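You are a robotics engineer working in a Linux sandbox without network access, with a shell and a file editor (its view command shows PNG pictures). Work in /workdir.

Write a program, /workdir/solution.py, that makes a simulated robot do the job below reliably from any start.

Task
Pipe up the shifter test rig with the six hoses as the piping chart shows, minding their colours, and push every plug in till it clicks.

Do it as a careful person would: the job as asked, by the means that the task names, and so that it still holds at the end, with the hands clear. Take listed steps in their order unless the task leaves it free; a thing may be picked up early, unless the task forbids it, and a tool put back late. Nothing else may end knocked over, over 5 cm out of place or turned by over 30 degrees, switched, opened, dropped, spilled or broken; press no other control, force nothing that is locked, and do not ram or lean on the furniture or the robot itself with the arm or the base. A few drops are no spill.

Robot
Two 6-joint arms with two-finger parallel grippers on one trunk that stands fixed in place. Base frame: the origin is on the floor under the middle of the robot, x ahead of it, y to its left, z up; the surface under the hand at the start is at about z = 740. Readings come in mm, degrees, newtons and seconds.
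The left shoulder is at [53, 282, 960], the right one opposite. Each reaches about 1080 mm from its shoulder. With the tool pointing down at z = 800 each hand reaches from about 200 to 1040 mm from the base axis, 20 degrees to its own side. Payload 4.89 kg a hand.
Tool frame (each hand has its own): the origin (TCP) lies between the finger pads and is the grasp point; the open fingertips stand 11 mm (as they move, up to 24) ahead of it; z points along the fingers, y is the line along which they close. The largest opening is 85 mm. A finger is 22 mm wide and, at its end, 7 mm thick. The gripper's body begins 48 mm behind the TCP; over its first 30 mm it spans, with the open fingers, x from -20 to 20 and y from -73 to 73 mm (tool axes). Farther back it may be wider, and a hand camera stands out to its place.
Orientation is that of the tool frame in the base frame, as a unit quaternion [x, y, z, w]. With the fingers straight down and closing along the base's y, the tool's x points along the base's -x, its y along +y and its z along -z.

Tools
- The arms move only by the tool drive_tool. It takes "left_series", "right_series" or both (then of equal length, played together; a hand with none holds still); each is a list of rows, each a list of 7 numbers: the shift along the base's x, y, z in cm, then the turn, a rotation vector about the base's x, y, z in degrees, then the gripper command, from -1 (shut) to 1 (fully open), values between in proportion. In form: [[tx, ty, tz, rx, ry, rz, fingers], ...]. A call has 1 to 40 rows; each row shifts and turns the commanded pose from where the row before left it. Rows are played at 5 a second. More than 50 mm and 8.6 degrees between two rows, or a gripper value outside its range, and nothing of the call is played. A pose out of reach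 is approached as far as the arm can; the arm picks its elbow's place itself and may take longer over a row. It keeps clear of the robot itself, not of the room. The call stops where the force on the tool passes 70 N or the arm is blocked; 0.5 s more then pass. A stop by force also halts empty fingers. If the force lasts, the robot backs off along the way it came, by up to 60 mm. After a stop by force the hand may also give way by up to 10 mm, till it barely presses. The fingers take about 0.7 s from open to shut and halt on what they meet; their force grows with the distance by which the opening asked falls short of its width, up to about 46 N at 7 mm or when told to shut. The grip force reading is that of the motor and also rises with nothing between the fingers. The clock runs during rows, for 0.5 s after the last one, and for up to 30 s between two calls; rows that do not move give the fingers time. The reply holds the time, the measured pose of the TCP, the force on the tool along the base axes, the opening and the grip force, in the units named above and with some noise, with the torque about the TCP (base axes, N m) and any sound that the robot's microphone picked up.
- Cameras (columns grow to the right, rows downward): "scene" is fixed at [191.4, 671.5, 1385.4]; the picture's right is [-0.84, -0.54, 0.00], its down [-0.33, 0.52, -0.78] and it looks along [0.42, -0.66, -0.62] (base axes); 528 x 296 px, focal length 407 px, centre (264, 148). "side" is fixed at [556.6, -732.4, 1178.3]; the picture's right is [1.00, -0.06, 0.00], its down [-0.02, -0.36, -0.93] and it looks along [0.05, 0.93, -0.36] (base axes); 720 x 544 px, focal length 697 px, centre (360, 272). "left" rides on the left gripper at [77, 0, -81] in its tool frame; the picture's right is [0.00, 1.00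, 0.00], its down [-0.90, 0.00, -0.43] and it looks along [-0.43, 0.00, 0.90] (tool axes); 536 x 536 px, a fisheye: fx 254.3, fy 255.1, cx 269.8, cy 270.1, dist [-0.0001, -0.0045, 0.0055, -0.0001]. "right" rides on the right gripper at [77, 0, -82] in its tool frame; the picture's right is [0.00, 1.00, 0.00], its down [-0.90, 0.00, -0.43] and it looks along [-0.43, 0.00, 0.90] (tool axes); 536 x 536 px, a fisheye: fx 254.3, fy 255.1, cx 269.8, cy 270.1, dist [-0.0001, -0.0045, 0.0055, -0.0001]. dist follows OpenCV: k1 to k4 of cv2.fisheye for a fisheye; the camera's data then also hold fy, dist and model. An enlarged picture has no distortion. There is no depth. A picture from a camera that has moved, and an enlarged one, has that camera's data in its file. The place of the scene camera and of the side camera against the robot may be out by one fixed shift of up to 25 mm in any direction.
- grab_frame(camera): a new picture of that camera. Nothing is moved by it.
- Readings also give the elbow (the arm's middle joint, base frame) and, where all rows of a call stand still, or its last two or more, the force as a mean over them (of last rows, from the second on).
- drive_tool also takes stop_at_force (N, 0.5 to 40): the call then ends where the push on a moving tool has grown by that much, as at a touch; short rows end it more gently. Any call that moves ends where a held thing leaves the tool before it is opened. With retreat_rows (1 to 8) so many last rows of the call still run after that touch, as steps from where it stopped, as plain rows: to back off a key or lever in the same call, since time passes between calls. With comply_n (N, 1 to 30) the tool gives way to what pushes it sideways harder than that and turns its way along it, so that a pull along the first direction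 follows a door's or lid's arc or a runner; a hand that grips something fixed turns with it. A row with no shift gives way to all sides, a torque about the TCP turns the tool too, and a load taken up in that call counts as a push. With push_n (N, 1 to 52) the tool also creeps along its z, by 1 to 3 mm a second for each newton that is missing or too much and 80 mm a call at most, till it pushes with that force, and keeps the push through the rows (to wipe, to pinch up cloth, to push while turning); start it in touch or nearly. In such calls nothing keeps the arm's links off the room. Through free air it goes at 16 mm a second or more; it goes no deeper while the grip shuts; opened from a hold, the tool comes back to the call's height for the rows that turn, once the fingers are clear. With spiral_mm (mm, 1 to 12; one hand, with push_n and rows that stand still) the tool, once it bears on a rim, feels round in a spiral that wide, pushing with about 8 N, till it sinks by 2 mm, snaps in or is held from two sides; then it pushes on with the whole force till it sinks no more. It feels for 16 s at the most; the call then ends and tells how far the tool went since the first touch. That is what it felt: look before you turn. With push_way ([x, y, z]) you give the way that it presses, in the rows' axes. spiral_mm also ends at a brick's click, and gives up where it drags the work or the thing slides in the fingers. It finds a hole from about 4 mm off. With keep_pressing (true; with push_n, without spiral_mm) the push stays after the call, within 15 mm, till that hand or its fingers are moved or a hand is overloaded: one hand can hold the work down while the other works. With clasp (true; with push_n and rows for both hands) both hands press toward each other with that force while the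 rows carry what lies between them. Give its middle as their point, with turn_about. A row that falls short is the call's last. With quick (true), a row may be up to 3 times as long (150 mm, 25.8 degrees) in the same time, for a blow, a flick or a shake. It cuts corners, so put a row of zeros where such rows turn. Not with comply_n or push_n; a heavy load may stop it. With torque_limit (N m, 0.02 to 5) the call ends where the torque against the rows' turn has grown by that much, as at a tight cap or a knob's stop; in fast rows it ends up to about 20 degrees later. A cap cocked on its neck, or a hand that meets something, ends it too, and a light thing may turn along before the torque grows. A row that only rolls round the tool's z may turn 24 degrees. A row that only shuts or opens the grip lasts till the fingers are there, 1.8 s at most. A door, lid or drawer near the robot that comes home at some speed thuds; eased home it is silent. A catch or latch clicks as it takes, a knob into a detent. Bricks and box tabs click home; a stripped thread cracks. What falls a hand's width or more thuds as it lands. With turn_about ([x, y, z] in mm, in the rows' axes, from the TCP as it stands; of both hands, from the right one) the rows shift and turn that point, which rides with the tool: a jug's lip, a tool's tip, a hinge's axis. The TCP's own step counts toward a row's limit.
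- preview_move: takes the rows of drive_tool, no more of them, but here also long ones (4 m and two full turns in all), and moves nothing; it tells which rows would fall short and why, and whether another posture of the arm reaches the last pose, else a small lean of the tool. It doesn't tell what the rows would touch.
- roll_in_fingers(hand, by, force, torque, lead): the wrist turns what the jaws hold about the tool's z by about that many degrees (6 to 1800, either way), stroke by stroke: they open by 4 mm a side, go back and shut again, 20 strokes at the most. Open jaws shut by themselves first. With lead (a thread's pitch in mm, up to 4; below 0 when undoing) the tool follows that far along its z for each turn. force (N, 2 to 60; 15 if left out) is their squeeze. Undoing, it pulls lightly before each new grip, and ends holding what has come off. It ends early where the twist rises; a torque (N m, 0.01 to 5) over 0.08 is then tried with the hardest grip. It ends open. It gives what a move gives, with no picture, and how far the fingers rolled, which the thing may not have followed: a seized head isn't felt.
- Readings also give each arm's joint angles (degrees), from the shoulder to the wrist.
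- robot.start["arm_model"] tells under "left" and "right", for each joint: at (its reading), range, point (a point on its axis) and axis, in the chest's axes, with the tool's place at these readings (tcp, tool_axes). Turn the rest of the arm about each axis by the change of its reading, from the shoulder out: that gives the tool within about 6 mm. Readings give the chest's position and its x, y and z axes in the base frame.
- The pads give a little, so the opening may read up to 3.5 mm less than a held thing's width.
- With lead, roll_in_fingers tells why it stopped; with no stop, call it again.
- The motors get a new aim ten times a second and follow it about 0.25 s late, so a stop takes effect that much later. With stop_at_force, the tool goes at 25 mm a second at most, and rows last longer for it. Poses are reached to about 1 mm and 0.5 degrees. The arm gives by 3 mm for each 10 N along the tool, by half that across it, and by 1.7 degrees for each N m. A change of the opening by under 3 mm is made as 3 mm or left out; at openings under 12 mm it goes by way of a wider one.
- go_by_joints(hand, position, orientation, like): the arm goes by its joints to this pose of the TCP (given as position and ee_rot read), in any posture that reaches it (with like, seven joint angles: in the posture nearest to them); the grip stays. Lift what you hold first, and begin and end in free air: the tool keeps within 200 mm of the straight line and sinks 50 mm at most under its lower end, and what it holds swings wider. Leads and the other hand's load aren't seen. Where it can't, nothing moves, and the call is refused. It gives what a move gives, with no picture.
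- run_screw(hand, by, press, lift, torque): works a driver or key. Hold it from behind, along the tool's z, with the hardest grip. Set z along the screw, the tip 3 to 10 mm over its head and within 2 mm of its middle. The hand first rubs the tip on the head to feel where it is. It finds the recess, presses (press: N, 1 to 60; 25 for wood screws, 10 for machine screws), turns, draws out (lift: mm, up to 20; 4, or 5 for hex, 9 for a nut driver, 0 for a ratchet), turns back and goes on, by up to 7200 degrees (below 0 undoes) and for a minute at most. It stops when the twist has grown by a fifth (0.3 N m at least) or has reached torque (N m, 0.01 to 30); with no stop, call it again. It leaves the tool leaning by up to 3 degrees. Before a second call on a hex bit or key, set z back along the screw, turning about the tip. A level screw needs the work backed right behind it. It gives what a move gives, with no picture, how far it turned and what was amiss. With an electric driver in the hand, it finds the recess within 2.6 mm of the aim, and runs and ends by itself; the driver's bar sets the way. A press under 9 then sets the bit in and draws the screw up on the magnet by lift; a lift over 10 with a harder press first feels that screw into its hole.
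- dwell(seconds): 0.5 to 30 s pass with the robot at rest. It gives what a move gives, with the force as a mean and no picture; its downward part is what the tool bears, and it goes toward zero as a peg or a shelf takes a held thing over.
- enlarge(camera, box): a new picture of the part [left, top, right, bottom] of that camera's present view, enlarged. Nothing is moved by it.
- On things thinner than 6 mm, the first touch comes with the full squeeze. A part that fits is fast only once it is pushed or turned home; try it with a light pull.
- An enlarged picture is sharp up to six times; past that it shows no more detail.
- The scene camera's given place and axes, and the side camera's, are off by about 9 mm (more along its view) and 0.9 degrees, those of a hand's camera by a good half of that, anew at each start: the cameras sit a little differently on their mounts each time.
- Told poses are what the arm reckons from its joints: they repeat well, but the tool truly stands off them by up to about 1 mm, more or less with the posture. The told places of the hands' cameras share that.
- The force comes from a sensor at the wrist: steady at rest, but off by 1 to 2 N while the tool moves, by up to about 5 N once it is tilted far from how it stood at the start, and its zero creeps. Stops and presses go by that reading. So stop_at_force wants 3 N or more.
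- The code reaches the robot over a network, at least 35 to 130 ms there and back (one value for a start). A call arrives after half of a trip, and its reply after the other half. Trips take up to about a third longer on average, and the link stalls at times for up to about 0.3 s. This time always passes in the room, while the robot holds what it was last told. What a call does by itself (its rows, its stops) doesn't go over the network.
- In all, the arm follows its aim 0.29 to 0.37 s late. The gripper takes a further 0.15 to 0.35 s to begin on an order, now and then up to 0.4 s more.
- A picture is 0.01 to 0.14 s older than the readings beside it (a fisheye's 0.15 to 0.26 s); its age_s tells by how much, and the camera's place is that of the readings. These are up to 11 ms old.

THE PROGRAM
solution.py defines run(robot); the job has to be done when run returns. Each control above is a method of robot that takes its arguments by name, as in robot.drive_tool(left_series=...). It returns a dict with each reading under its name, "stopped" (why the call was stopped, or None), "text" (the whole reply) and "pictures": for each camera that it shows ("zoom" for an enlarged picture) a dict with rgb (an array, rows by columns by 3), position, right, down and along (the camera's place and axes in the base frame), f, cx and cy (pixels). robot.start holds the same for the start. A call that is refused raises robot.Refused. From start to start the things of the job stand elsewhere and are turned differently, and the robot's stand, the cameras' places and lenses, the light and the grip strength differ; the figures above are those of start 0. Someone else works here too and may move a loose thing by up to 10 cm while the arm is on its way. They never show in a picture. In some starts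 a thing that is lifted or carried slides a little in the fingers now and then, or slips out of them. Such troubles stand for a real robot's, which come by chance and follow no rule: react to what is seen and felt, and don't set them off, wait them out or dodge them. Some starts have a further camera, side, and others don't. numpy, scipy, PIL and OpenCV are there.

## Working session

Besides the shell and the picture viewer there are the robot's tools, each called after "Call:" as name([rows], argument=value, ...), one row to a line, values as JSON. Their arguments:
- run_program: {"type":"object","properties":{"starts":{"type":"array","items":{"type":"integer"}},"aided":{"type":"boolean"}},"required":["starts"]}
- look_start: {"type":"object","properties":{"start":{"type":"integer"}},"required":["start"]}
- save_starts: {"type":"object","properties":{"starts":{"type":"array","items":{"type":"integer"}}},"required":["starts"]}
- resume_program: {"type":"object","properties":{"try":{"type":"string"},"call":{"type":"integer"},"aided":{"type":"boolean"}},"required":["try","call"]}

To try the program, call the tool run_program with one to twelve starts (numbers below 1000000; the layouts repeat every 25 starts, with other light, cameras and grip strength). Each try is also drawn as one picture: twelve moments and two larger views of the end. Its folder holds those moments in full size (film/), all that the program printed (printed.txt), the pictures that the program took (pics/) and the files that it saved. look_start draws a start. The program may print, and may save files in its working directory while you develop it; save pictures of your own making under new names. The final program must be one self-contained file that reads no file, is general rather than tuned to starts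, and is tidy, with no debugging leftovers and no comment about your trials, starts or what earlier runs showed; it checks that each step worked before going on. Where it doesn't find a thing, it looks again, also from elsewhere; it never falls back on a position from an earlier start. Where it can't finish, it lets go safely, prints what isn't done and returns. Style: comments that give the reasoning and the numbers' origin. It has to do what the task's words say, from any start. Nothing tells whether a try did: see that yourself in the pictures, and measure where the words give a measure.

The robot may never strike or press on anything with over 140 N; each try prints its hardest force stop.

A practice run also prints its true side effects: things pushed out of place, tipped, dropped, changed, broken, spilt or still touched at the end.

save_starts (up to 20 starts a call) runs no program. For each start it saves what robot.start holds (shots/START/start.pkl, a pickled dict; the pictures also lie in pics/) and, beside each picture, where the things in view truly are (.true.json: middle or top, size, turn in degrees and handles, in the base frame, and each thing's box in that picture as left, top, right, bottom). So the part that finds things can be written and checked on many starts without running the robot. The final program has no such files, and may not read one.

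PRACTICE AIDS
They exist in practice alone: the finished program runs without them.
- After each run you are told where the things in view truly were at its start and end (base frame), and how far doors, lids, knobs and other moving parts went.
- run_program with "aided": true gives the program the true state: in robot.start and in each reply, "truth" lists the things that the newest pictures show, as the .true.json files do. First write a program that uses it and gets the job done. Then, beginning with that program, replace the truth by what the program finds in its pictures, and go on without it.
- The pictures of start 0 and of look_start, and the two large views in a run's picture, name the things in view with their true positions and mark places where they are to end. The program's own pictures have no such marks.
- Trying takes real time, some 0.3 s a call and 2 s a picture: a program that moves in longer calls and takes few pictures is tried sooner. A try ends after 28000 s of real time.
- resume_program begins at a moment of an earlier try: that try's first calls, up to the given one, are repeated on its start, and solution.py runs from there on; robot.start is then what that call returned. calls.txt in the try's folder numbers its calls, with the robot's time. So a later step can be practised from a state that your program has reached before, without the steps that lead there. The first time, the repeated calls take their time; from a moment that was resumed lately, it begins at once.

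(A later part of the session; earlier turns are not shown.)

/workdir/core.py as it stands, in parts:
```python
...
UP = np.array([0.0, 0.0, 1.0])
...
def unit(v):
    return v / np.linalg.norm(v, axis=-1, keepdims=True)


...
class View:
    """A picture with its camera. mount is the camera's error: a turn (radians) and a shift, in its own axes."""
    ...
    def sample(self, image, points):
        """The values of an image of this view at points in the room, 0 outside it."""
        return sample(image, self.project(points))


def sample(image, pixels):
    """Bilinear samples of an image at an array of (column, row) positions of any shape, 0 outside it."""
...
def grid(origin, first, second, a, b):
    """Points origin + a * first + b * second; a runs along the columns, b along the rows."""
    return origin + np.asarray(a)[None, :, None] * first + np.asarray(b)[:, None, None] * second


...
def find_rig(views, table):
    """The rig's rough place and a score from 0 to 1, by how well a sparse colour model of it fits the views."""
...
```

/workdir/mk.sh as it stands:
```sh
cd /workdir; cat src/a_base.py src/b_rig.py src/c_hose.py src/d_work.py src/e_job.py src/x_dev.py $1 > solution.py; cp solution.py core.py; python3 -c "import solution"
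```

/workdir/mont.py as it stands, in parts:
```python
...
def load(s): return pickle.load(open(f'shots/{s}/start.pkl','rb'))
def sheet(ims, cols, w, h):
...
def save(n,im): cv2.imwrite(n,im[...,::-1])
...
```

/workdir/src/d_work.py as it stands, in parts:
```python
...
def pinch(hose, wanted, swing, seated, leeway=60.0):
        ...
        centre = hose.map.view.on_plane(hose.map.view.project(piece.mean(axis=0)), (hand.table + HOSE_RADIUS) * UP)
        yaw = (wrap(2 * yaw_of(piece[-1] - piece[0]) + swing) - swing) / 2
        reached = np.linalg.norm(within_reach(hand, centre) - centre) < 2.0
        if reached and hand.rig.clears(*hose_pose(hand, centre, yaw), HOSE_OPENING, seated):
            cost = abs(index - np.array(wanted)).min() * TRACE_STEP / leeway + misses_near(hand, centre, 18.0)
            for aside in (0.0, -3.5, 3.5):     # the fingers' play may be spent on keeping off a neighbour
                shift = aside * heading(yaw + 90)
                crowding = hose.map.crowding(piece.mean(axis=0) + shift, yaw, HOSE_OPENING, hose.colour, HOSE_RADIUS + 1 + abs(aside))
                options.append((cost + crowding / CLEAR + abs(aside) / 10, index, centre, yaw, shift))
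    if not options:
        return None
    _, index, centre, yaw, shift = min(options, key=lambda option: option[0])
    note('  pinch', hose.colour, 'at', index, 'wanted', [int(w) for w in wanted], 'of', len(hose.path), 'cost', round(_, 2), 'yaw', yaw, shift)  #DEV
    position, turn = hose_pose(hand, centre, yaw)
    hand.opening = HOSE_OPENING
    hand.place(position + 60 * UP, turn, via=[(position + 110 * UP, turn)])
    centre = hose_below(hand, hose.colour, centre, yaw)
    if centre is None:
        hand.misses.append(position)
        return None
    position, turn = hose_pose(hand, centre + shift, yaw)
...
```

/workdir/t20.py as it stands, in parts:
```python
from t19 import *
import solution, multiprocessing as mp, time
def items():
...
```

View /workdir/runs/033_start215/film.png

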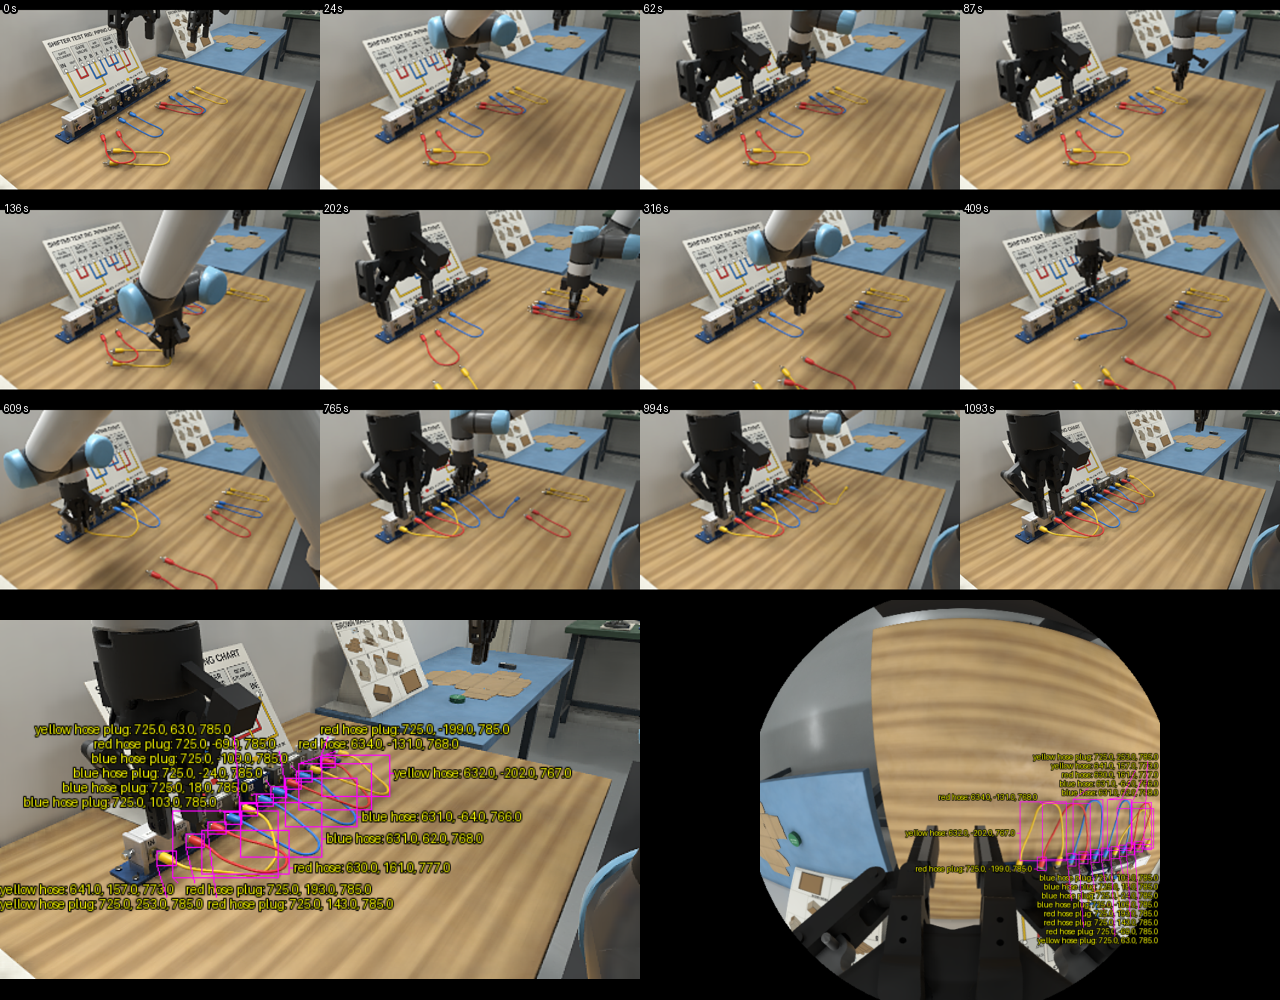

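```bash
cd /workdir; grep -n -A26 "connect yellow -146 -256 empty \[-256\]" runs/033_start215/log.txt | cut -c1-200; grep -h "shed" runs/033_*/log.txt; grep -h "seat " runs/033_start227/log.txt | tail -14
```

```text
253:1004 connect yellow -146 -256 empty [-256]
254-1006   pic 41 map
255-1006   hoses [('y', -146, 80)]
256-1006   can take yellow [ 172.  -334.6] -90.0 0.000 True
257-1016   plug [ 564.2 -302.6    7.2] -88.1 rise 1.0 share 1.0
258-1021   lowered [ 564.7 -302.6  765.8] aim-err [-0.4 -0.4  0. ] F [-0.8  0.9  1. ] gap 21.8  
259-1023   shut [ 564.7 -302.6  765.9] aim-err [-0.4 -0.4 -0.1] F [-0.9  1.   1.3] gap 14.3  
260-1034   carried [ 689.  -258.7  825.9] aim-err [-0.2  0.3  1. ] F [-1.2  0.5 -0.2] gap 14.3  
261-1038   in hand [0.6 0.8 0.4 0.1 0.6] tip [0.6 0.8 0.7] 0.8
262-1038   pic 42 hand
263-1046   probe 0 0 depth 5.2 [ 707.8 -258.9  803.2] aim-err [ 3.6 -0.2  0.3] F [-12.3   1.    3.5] gap 14.3  
264-1049   push depth 8.3 [ 711.5 -258.7  802.5] aim-err [12.3 -0.3  1. ] F [-38.2   0.4   5.6] gap 13.9  
265-1051   push depth 10.4 [ 713.7 -258.8  801.6] aim-err [14.9 -0.2  1.9] F [-46.2  -1.9   5.7] gap 13.9  
266-1053   push depth 14.1 [ 717.5 -258.8  801.7] aim-err [15.2 -0.2  1.8] F [-44.8  -1.1   6.7] gap 13.9  snap
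267-1055   eased [ 717.1 -258.9  801.7] aim-err [ 2.3 -0.5  3.9] F [-2.9  3.5 -6.9] gap 13.9  
268-1060   seat yellow -256 [-0.1  0.2 -0.   0.3 -0. ] 1.0
269-1060 connect yellow -146 -256 empty []
270-1062   seat yellow -256 [-0.1  0.2 -0.   0.3 -0. ] 1.0
271-1064   seat red -196 [ 0.5  0.1  0.   0.2 -0. ] 1.0
272-1066   seat yellow -146 [ 0.6  0.1  0.   0.6 -0. ] 1.0
273-1067   seat blue -106 [ 0.8 -0.1 -0.   0.2 -0. ] 1.0
274-1069   seat red -66 [ 0.8 -0.3  0.   0.6 -0. ] 1.0
275-1071   seat blue -21 [ 1.3  0.  -0.   0.3 -0. ] 1.0
276-1078   seat blue 21 [ 1.2 -0.2 -0.   0.1 -0. ] 1.0
277-1080   seat yellow 66 [ 1.2  0.6 -0.  -0.6 -0. ] 1.0
278-1082   seat blue 106 [ 1.2  0.  -0.   0.3 -0. ] 1.0
279-1084   seat red 146 [ 1.2 -0.1  0.   0.5 -0. ] 1.0
 854   shed [ 687.9  -67.8 1119.7] aim-err [ 0.7 -0.6  0.3] F [ 0.6  0.7 -1.4] gap 16.1  
 841   shed [ 739.8  -17.8 1119.7] aim-err [ 0.6 -0.5  0.3] F [-0.1  0.2 -1.2] gap 16.0  
 941   seat yellow -146 [ 1.1 -0.4  0.   0.6 -0. ] 1.0
 991   seat yellow -256 [ 0.5 -0.1 -0.   0.8 -0. ] 1.0
 993   seat yellow -256 [ 0.5 -0.2 -0.   0.8 -0. ] 1.0
 995   seat red -196 [ 0.6  0.   0.  -0.  -0. ] 1.0
 997   seat yellow -146 [ 0.4 -0.1  0.   0.6 -0. ] 1.0
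 998   seat blue -106 [ 0.7  0.1 -0.   0.1 -0. ] 0.9
1000   seat red -66 [ 0.7 -0.1  0.   0.6 -0. ] 1.0
1002   seat blue -21 [ 1.1 -0.1 -0.   0.3 -0. ] 1.0
1009   seat blue 21 [ 2.   0.2 -0.   0.1 -0. ] 1.0
1011   seat yellow 66 [ 1.6  0.3 -0.  -0.1 -0. ] 1.0
1013   seat blue 106 [ 1.2 -0.1 -0.   0.4 -0. ] 1.0
1015   seat red 146 [ 1.5  0.2 -0.  -0.1 -0. ] 1.0
1017   seat red 196 [ 1.5 -0.1  0.   0.   0. ] 1.0
1018   seat yellow 256 [ 0.8 -0.2 -0.   0.4 -0. ] 1.0
```

```bash
cd /workdir; ls runs/033_start215 | grep -v "^dev_\|^state_"; tail -5 runs/033_start215/calls.txt | cut -c1-300; cat runs/033_start215/*.json 2>/dev/null | head -c 1500
```

```text
calls.txt
film
film.png
log.txt
pics
printed.txt
solution.py
495 1087.0 s enlarge
496 1088.9 s drive_tool
497 1089.0 s enlarge
498 1091.5 s drive_tool
499 1092.5 s drive_tool
```

```bash
cd /workdir; python3 - <<'P'
import glob,re,collections
C=collections.Counter(); multi=[]
for f in sorted(glob.glob('runs/0[123]*/log.txt')):
    seq=[]; port=None
    for l in open(f):
        if 'connect' in l: port=l.strip()[5:]
        if ' probe ' in l and 'snap' in l: C['probe']+=1
        if ' push depth' in l:
            seq.append((float(re.search(r'depth (\S+)',l).group(1)),[float(x) for x in re.search(r'F \[(.*?)\]',l).group(1).split()],'snap' in l))
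        elif seq:
            C[len(seq),seq[-1][2]]+=1
            if len(seq)>1: multi.append((f,port,seq))
            seq=[]
print(C)
for m in multi: print(m)
P
grep "push depth" runs/033_start215/log.txt | cut -c1-150
```

```text
Counter({(1, True): 619, (2, True): 22, (3, True): 12, (2, False): 11, (1, False): 11, (3, False): 1})
('runs/015_start3/log.txt', 'onnect blue -21 -106 seated False False', [(9.0, [-33.0, -4.9, 4.3], False), (13.6, [-36.0, -4.8, 3.7], True)])
('runs/016_start7/log.txt', 'onnect blue -21 -106 empty [-21, -106]', [(8.8, [-36.4, -7.0, 3.3], False), (9.1, [-47.0, -7.8, 5.4], False), (12.9, [-51.4, -9.6, 5.5], True)])
('runs/017_start8/log.txt', 'onnect red 146 196 empty [146, 196]', [(8.4, [-38.2, 1.2, 6.0], False), (12.0, [-46.2, 2.0, 7.5], True)])
('runs/019_start22/log.txt', 'onnect blue 21 106 empty [21, 106]', [(10.6, [-31.6, 4.2, 11.5], False), (10.7, [-44.6, 7.1, 15.0], False)])
('runs/019_start33/log.txt', 'onnect red 146 196 empty [196]', [(9.2, [-33.6, 4.4, 4.8], False), (10.5, [-43.9, 5.3, 7.8], False), (14.7, [-44.1, 5.1, 6.2], True)])
('runs/020_start17/log.txt', 'onnect yellow 66 256 empty [256]', [(8.8, [-36.5, 3.7, 7.0], False), (13.2, [-38.2, 3.8, 7.1], True)])
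('runs/020_start17/log.txt', 'onnect red -66 -196 empty [-66, -196]', [(6.6, [-46.4, -5.3, 9.0], False), (7.3, [-56.1, -7.3, 9.9], False)])
('runs/020_start2/log.txt', 'connect yellow -146 -256 empty [-256]', [(7.0, [-45.0, -5.2, 8.6], False), (8.0, [-53.4, -4.8, 11.4], False)])
('runs/020_start2/log.txt', 'connect yellow 66 256 empty [256]', [(10.1, [-35.9, 0.6, 9.1], False), (10.6, [-43.7, 2.2, 10.6], False)])
('runs/020_start20/log.txt', 'onnect blue 21 106 empty [21, 106]', [(4.7, [-31.5, 7.5, 7.2], False), (7.6, [-52.2, 11.7, 12.2], False)])
('runs/020_start20/log.txt', 'onnect blue 21 106 empty [21, 106]', [(10.4, [-29.9, 3.0, 6.9], False), (12.4, [-38.6, 3.8, 8.3], True)])
('runs/020_start21/log.txt', 'onnect yellow 66 256 empty [256]', [(12.4, [-28.4, 2.4, 5.4], False), (14.3, [-31.9, 2.8, 5.5], True)])
('runs/020_start21/log.txt', 'onnect red 146 196 empty [146, 196]', [(8.4, [-39.0, 1.9, 7.9], False), (11.4, [-45.3, 3.7, 8.7], False), (13.0, [-50.4, 4.5, 10.0], True)])
('runs/020_start21/log.txt', 'onnect red 146 196 empty [196]', [(8.7, [-38.3, 2.1, 6.8], False), (12.9, [-39.4, 3.2, 7.8], True)])
('runs/020_start21/log.txt', 'onnect blue -21 -106 empty [-106]', [(7.8, [-43.5, -6.2, 6.2], False), (8.2, [-51.9, -6.0, 8.7], False)])
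('runs/020_start24/log.txt', 'connect blue -21 -106 empty [-21, -106]', [(8.1, [-40.9, -7.0, 8.0], False), (12.5, [-40.4, -6.1, 7.4], True)])
('runs/020_start24/log.txt', 'connect red -66 -196 empty [-66, -196]', [(7.5, [-42.1, -6.6, 6.0], False), (11.0, [-45.2, -7.4, 8.8], False), (12.4, [-52.2, -9.1, 10.1], True)])
('runs/020_start24/log.txt', 'connect red -66 -196 empty [-196]', [(9.4, [-34.3, -5.4, 5.6], False), (13.8, [-36.3, -5.4, 6.8], True)])
('runs/020_start6/log.txt', 'onnect red 146 196 empty [196]', [(10.6, [-31.0, 4.3, 2.5], False), (14.6, [-33.6, 5.3, 1.2], True)])
('runs/021_start26/log.txt', 'connect yellow -146 -256 empty [-146, -256]', [(11.4, [-30.4, -1.4, 6.9], False), (11.5, [-42.2, -4.0, 9.5], False), (11.5, [-51.8, -4.0, 11.4], False)])
('runs/021_start27/log.txt', 'onnect blue 21 106 empty [21, 106]', [(8.0, [-38.3, -0.0, 4.4], False), (12.6, [-40.3, 2.0, 4.6], True)])
('runs/021_start27/log.txt', 'connect yellow 66 256 empty [256]', [(8.1, [-38.4, 1.8, 4.8], False), (8.6, [-51.7, 0.4, 6.2], False)])
('runs/021_start27/log.txt', 'connect red 146 196 empty [196]', [(12.7, [-29.7, 1.0, 3.1], False), (14.3, [-34.4, 1.5, 2.8], True)])
('runs/021_start27/log.txt', 'connect blue 21 106 empty [106]', [(8.7, [-37.7, 6.3, 1.9], False), (12.2, [-42.5, 7.0, 3.4], False), (13.6, [-47.1, 7.5, 4.1], True)])
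('runs/021_start28/log.txt', 'onnect red -66 -196 empty [-196]', [(8.7, [-36.3, 0.8, 5.4], False), (9.8, [-47.3, 0.9, 6.2], False), (14.0, [-48.3, -0.7, 7.3], True)])
('runs/021_start28/log.txt', 'connect yellow -146 -256 empty [-256]', [(7.2, [-41.2, -2.3, 6.5], False), (7.9, [-55.9, -4.2, 10.8], False)])
('runs/021_start29/log.txt', 'connect yellow -146 -256 empty [-256]', [(8.2, [-38.2, -3.1, 6.1], False), (11.6, [-43.1, -3.5, 6.3], False), (13.1, [-50.2, -3.1, 8.6], True)])
('runs/021_start38/log.txt', 'onnect red -66 -196 empty [-66, -196]', [(7.4, [-44.3, -4.4, 7.7], False), (11.6, [-44.6, -4.9, 7.7], True)])
('runs/021_start46/log.txt', 'onnect red 146 196 empty [196]', [(10.3, [-33.9, 1.8, 5.0], False), (14.4, [-33.8, 2.8, 3.6], True)])
('runs/021_start46/log.txt', 'connect yellow -146 -256 empty [-256]', [(7.0, [-42.0, -2.8, 7.5], False), (9.1, [-53.6, -3.8, 9.9], False)])
('runs/027_start114/log.txt', 'onnect blue 21 106 empty [106]', [(9.1, [-36.5, 3.4, 7.2], False), (13.6, [-37.4, 3.5, 7.5], True)])
('runs/027_start114/log.txt', 'onnect yellow 66 256 empty [256]', [(8.5, [-36.8, 1.9, 5.1], False), (10.0, [-47.0, 3.6, 6.1], False), (14.3, [-46.2, 3.3, 6.6], True)])
('runs/027_start129/log.txt', 'onnect red 146 196 empty [196]', [(9.5, [-34.3, 1.5, 7.0], False), (13.8, [-38.6, 3.7, 7.5], True)])
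('runs/027_start139/log.txt', 'onnect red -66 -196 empty [-66, -196]', [(9.0, [-35.1, -1.0, 7.0], False), (13.6, [-39.1, -2.6, 8.2], True)])
('runs/027_start140/log.txt', 'onnect red 146 196 empty [146, 196]', [(7.8, [-39.0, 4.4, 10.9], False), (7.8, [-54.1, 5.2, 16.0], False)])
('runs/028_start103/log.txt', 'onnect red 146 196 empty [196]', [(8.5, [-38.3, 1.8, 8.2], False), (9.7, [-48.3, 3.5, 9.1], False), (14.0, [-47.1, 2.8, 10.2], True)])
('runs/028_start108/log.txt', 'onnect red -66 -196 empty [-66, -196]', [(9.8, [-36.2, -6.3, 8.4], False), (11.0, [-42.4, -7.0, 9.5], False)])
('runs/028_start115/log.txt', 'connect red 146 196 empty [196]', [(9.4, [-33.9, -0.9, 6.1], False), (13.7, [-37.4, 0.5, 5.8], True)])
('runs/028_start115/log.txt', 'connect red -66 -196 empty [-196]', [(8.8, [-36.3, -4.8, 4.9], False), (13.1, [-36.5, -4.4, 4.4], True)])
('runs/028_start119/log.txt', 'onnect red 146 196 empty [196]', [(11.0, [-31.6, 2.0, 3.7], False), (13.4, [-33.5, 3.0, 5.3], True)])
('runs/028_start119/log.txt', 'connect yellow -146 -256 empty [-146, -256]', [(10.1, [-33.1, -1.5, 5.0], False), (11.3, [-42.7, -2.5, 4.9], False), (15.4, [-41.9, -2.6, 3.4], True)])
('runs/028_start140/log.txt', 'connect yellow -146 -256 empty [-146, -256]', [(7.6, [-41.9, -5.6, 8.3], False), (12.0, [-41.6, -6.7, 8.2], True)])
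('runs/028_start27/log.txt', 'onnect red 146 196 empty [146, 196]', [(9.3, [-35.1, 5.9, 5.2], False), (10.3, [-46.2, 5.5, 7.0], False), (14.2, [-45.8, 5.2, 5.7], True)])
('runs/028_start27/log.txt', 'connect yellow -146 -256 empty [-146, -256]', [(9.6, [-35.3, -3.7, 4.3], False), (14.0, [-35.0, -4.1, 2.8], True)])
('runs/028_start29/log.txt', 'connect red 146 196 empty [196]', [(8.7, [-36.8, 3.5, 8.7], False), (14.3, [-34.3, 4.8, 5.2], True)])
('runs/033_start215/log.txt', 'connect yellow -146 -256 empty [-256]', [(8.3, [-38.2, 0.4, 5.6], False), (10.4, [-46.2, -1.9, 5.7], False), (14.1, [-44.8, -1.1, 6.7], True)])
 403   push depth 13.1 [716.7  17.5 803.8] aim-err [8.4 0.7 0.2] F [-23.8   0.2   4.2] gap 14.3  snap
 451   push depth 12.4 [716.1 102.7 803.5] aim-err [ 8.5  0.7 -0.3] F [-26.4   1.9   5.1] gap 14.3  snap
 559   push depth 12.9 [717.4  62.4 804. ] aim-err [ 9.2  0.9 -0.4] F [-29.    1.8   6.9] gap 14.3  snap
 608   push depth 12.5 [717.  252.9 804.2] aim-err [8.4 0.2 0.1] F [-27.    0.2   5.9] gap 13.9  snap
 666   push depth 12.7 [717.  142.7 803.9] aim-err [ 8.6  0.9 -0.5] F [-27.4   0.8   5.7] gap 14.3  snap
 720   push depth 12.3 [716.4 192.9 803.9] aim-err [ 8.7  0.8 -0.6] F [-27.8  -0.5   5. ] gap 14.3  snap
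 780   push depth 12.9 [715.7 -24.  803.9] aim-err [7.4 0.4 0.3] F [-25.   -3.9   4.4] gap 14.3  snap
 832   push depth 12.7 [ 714.7 -108.8  803.4] aim-err [ 8.1 -0.3 -0.2] F [-28.   -0.7   5.8] gap 14.3  snap
 888   push depth 12.5 [715.5 -68.7 803.3] aim-err [ 8.  -0.1 -0. ] F [-29.3  -2.    5.1] gap 14.3  snap
 941   push depth 12.1 [ 715.1 -199.5  803.5] aim-err [ 9.1  0.7 -0.2] F [-27.   -0.7   5.7] gap 14.3  snap
 997   push depth 12.4 [ 716.4 -149.1  804.8] aim-err [ 8.8  0.1 -0.5] F [-30.   -4.1   5.8] gap 14.3  snap
1049   push depth 8.3 [ 711.5 -258.7  802.5] aim-err [12.3 -0.3  1. ] F [-38.2   0.4   5.6] gap 13.9  
1051   push depth 10.4 [ 713.7 -258.8  801.6] aim-err [14.9 -0.2  1.9] F [-46.2  -1.9   5.7] gap 13.9  
1053   push depth 14.1 [ 717.5 -258.8  801.7] aim-err [15.2 -0.2  1.8] F [-44.8  -1.1   6.7] gap 13.9  snap
```

```bash
cd /workdir; ls shots | sort -n | tr '\n' ' '; echo; ls shots/100 shots/100/pics; cat mont.py; python3 - <<'P'
import json
for t in json.load(open([f for f in __import__('glob').glob('/workdir/shots/100/pics/*scene.true.json')][0])): print(t)
P
```

```text
0 1 2 3 4 5 6 7 8 9 10 11 12 13 14 15 16 17 18 19 20 21 22 23 24 27 100 101 102 103 104 105 106 107 108 109 110 111 112 113 114 115 116 117 118 119 120 121 122 123 124 125 126 127 128 129 130 131 132 133 134 135 136 137 138 139 140 141 142 143 144 145 146 147 148 149 150 151 152 153 154 155 156 157 158 159 160 161 162 163 164 165 166 167 168 169 170 171 172 173 174 175 176 177 178 
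shots/100:
pics
start.pkl

shots/100/pics:
000_left.json
000_left.png
000_left.true.json
000_right.json
000_right.png
000_right.true.json
000_scene.json
000_scene.png
000_scene.true.json
000_side.json
000_side.png
000_side.true.json
import pickle, cv2, numpy as np, sys
def load(s): return pickle.load(open(f'shots/{s}/start.pkl','rb'))
def sheet(ims, cols, w, h):
    rows=(len(ims)+cols-1)//cols
    out=np.zeros((rows*h,cols*w,3),np.uint8)
    for i,(t,im) in enumerate(ims):
        s=min(w/im.shape[1],h/im.shape[0])
        im=cv2.resize(im,None,fx=s,fy=s,interpolation=cv2.INTER_AREA if s<1 else cv2.INTER_CUBIC)
        im=np.ascontiguousarray(im)
        cv2.putText(im,str(t),(4,16),0,0.55,(255,0,255),2)
        out[(i//cols)*h:(i//cols)*h+im.shape[0],(i%cols)*w:(i%cols)*w+im.shape[1]]=im
    return out
def save(n,im): cv2.imwrite(n,im[...,::-1])
if __name__=='__main__':
    D={s:load(s) for s in range(25)}
    for s,d in D.items():
        print(s,d['left_position'],d['right_position'],d['chest position'],{c:(p['rgb'].shape[:2],round(p['f'])) for c,p in d['pictures'].items()})
    save('v/scene.png',sheet([(s,d['pictures']['scene']['rgb']) for s,d in D.items()],4,480,280))
    save('v/side.png',sheet([(s,d['pictures']['side']['rgb']) for s,d in D.items() if 'side' in d['pictures']],4,480,360))
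time_s
things
```

```bash
cd /workdir; cat > t30.py <<'P'
from mont import *
from core import *
ims=[]
for s in range(100,125):
    d=load(s)
    views=[View(d['pictures'][h]) for h in ('left','right')]
    rig,score=find_rig(views,740.)
    # the chart leans back behind the rig; rectify it from the hand camera that sees it best
    best=None
    for name in ('left','right','scene'):
        v=View(d['pictures'][name])
        up=unit(rig.inward*0.35+UP)
        o=rig.middle+rig.inward*95+UP*20
        P=grid(o,-rig.left,-up,np.arange(-270,270,1.5),np.arange(-290,10,1.5))
        if name=='scene': best=v.sample(v.rgb,P)
    ims.append((s,np.clip(best.astype(float)*200/np.percentile(best,85),0,255).astype(np.uint8)))
save('v/charts.png',sheet(ims,5,360,200))
P
python3 t30.py
```

```text
(no output)
```

View /workdir/v/charts.png

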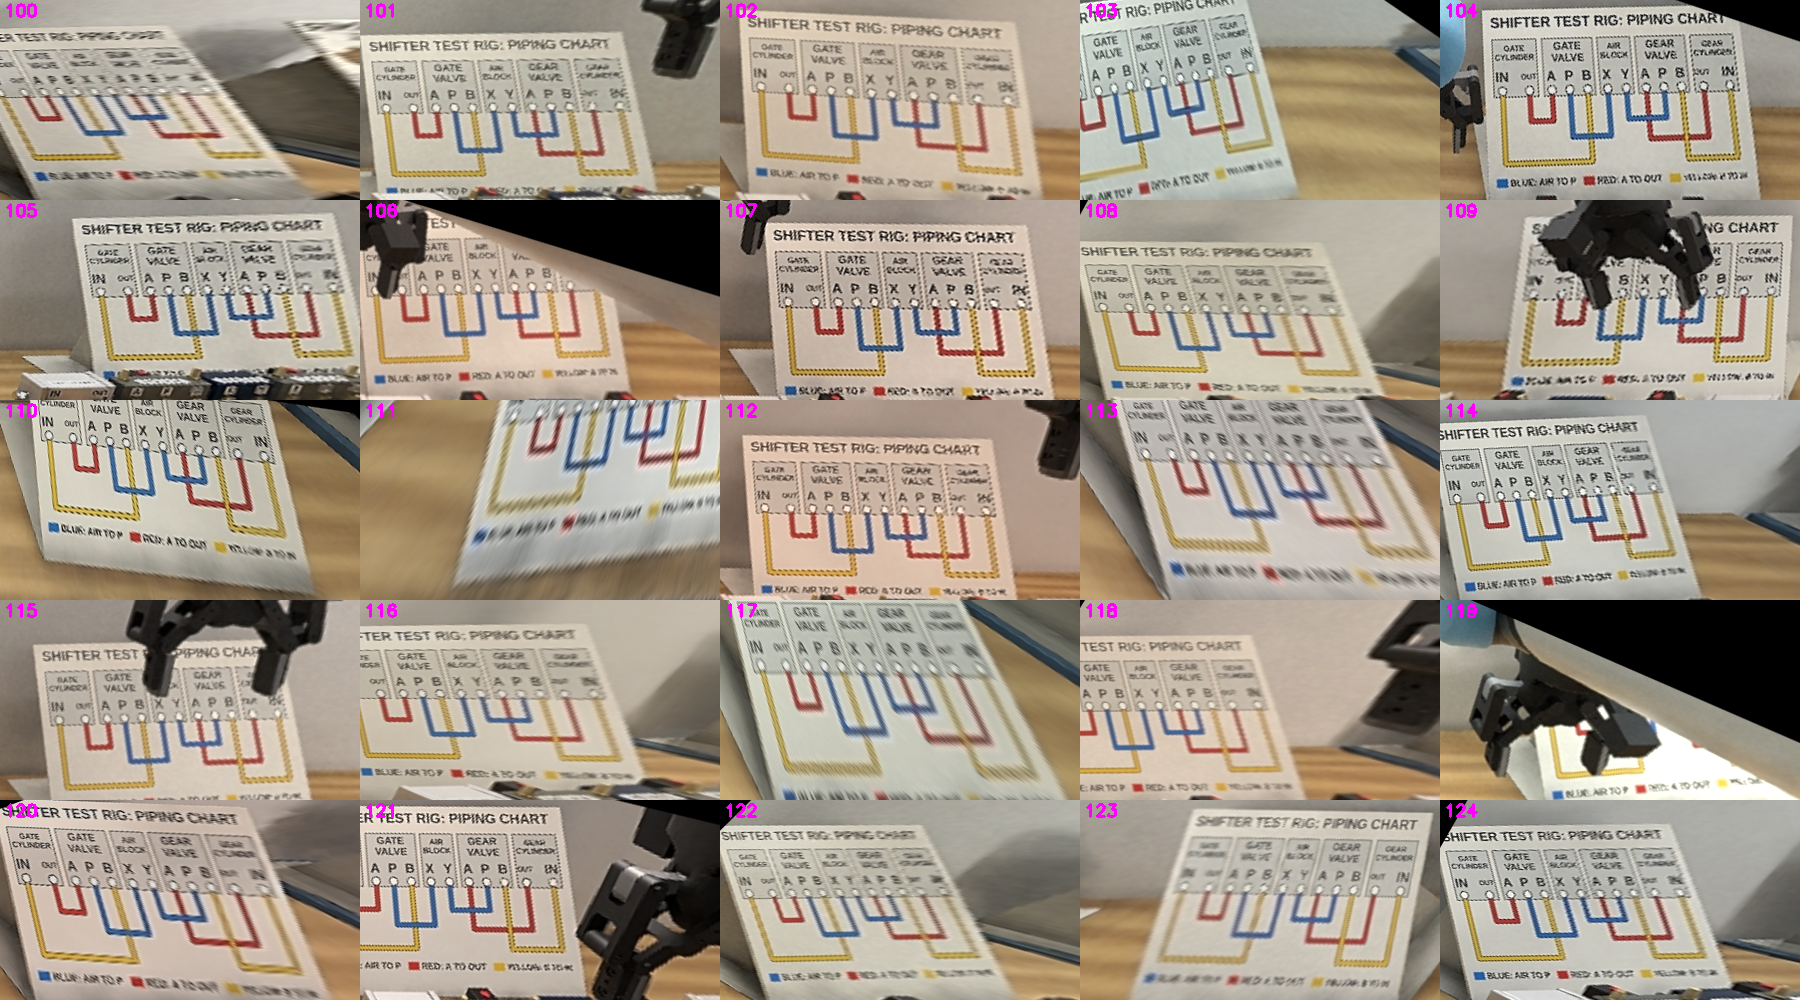

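```bash
cd /workdir; python3 - <<'P'
def sub(f,a,b,n=1):
    s=open(f).read(); assert s.count(a)==n,(a,s.count(a)); open(f,'w').write(s.replace(a,b))
sub('src/d_work.py','abs(aside) / 10, index, centre, yaw, shift))','abs(aside) / 10, centre, yaw, shift))')
sub('src/d_work.py','_, index, centre, yaw, shift = min(','_, centre, yaw, shift = min(')
sub('src/d_work.py',"'at', index, 'wanted'","'wanted'")
P
cat > final.sh <<'P'
cd /workdir
for f in a_base b_rig c_hose d_work e_job; do grep -v '#DEV' src/$f.py; echo; done | python3 -c "
import sys,re
s=sys.stdin.read()
s=re.sub(r'\n{3,}(?=\S)','\n\n\n',s)
open('solution.py','w').write(s.rstrip()+'\n')"
python3 -c "import solution"
P
sh final.sh; python3 -m pyflakes solution.py 2>&1 | head; wc solution.py; awk 'length>130' solution.py | wc -l; awk '{print length}' solution.py | sort -n | tail -3
python3 - <<'P'
import ast,re,builtins
s=open('/workdir/solution.py').read(); t=ast.parse(s)
names=[n.id for n in ast.walk(t) if isinstance(n,ast.Name) and isinstance(n.ctx,ast.Load)]+[n.attr for n in ast.walk(t) if isinstance(n,ast.Attribute) and isinstance(n.ctx,ast.Load)]
defs=[n.name for n in ast.walk(t) if isinstance(n,(ast.FunctionDef,ast.ClassDef))]
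print('unused defs',[d for d in defs if d not in names])
stored={n.id for n in ast.walk(t) if isinstance(n,ast.Name) and isinstance(n.ctx,ast.Store)}
print('unused stored',[d for d in stored if d not in names])
print('unused attrs',{n.attr for n in ast.walk(t) if isinstance(n,ast.Attribute) and isinstance(n.ctx,ast.Store) and n.attr not in names})
for f in ast.walk(t):
    if isinstance(f,ast.FunctionDef):
        ld={n.id for n in ast.walk(f) if isinstance(n,ast.Name) and isinstance(n.ctx,ast.Load)}
        st={n.id for n in ast.walk(f) if isinstance(n,ast.Name) and isinstance(n.ctx,ast.Store)}|{a.arg for a in f.args.args}
        if st-ld-{'_'}: print(f.name,st-ld-{'_'})
args={a.arg for n in ast.walk(t) if isinstance(n,ast.arguments) for a in n.args+([n.kwarg] if n.kwarg else [])}
print('undefined',{n.id for n in ast.walk(t) if isinstance(n,ast.Name) and isinstance(n.ctx,ast.Load)}-stored-set(defs)-args-set(dir(builtins)))
print([l for l in s.splitlines() if re.search(r'\b(start|starts|trial|trials|run|runs|tried|test|debug|print|open\()',l)])
P
```

```text
python3.13: No module named pyflakes
 1344  9159 72459 solution.py
3
132
134
134
unused defs ['run', '__init__', '__init__', '__init__', '__init__', '__init__', '__init__', '__init__', '__init__']
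unused stored ['_']
unused attrs set()
park {'self'}
undefined {'cv2', 'least_squares', 'Rotation', 'ndimage', 'refusal', 'np'}
['"""Pipe up the shifter test rig: six hoses, twelve push-in plugs.', '    """Points origin + a * first + b * second; a runs along the columns, b along the rows."""', '        first = robot.start["pictures"][side]["rgb"]', '        self._read(robot.start)', '        self._note_camera(robot.start["pictures"][side])', '    start = np.r_[rig.middle[:2], rig.yaw, mount]', '    values = least_squares(cost, start, loss="soft_l1", x_scale=[1, 1, 0.2, 0.003, 0.003, 0.003, 1, 1, 1]).x', '        def misses(trial):', '            moved = plug.with_values(trial)', '        def cost(trial):       # neighbouring edge points err together, so each counts for little', '            edge = np.concatenate(misses(trial)) / (0.15 * reach + 0.1)', '            return np.r_[edge / np.sqrt(1 + abs(edge)), (trial - prior) / spread, (trial - prior)[:3] @ ray]', '            starts = [(plug, offset) for offset, plug in fixed.items() if MATE[offset] not in seated and self.holds(plug.rear)]', '            for plug, seat in starts + [(plug, None) for plug in loose]:', '            box = tuple(slice(max(s.start - 26, 0), s.stop + 26) for s in box)', '        start, behind = self.pixel(plug.point(np.array([0.0, -5.0])))', '        paths = start + np.linspace(-3, 3, 7)[:, None, None] * plug.side[:2]', '        angles, costs = np.full(7, np.arctan2(*(behind - start)[::-1])), np.zeros(7)', '    """The point beside centre where a hose with that heading runs, or None if it is no longer there.', '        views = [View(self.robot.start["pictures"][hand.side]) for hand in self.hands.values()]', 'def run(robot):', '            print("The rig\'s ports were not found.")', '        print("Stopped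, since the robot refused a call:", refusal)', '    print("Not done: no plug is home in " + ", ".join(missing) + "." if missing else "All twelve plugs are home.")']
```

```bash
cd /workdir; python3 - <<'P'
import json
d=json.load(open('/workdir/shots/100/pics/000_scene.true.json'))
for t in d['things']:
    if 'hose' not in str(t.get('name',t))[:30]: print(t)
print(len(d['things']), sorted({t.get('name') for t in d['things']}))
P
awk 'length>130 {print FILENAME": "FNR": "$0}' solution.py
```

```text
16 ['blue hose', 'blue hose plug', 'red hose', 'red hose plug', 'yellow hose', 'yellow hose plug']
solution.py: 719:                 there = (np.linalg.norm(paths[:, -1] - rear, axis=1) < 5) & (np.cos(angles - np.arctan2(*(ahead - rear)[::-1])) > 0.7)
solution.py: 896:                 crowding = hose.map.crowding(piece.mean(axis=0) + shift, yaw, HOSE_OPENING, hose.colour, HOSE_RADIUS + 1 + abs(aside))
solution.py: 1119:                 hand.go(np.array([560.0 + 40 * attempt, sign * (90.0 + 50 * attempt), TABLE_GUESS + 270]), tool_turn(0, 15), rest=4)
```

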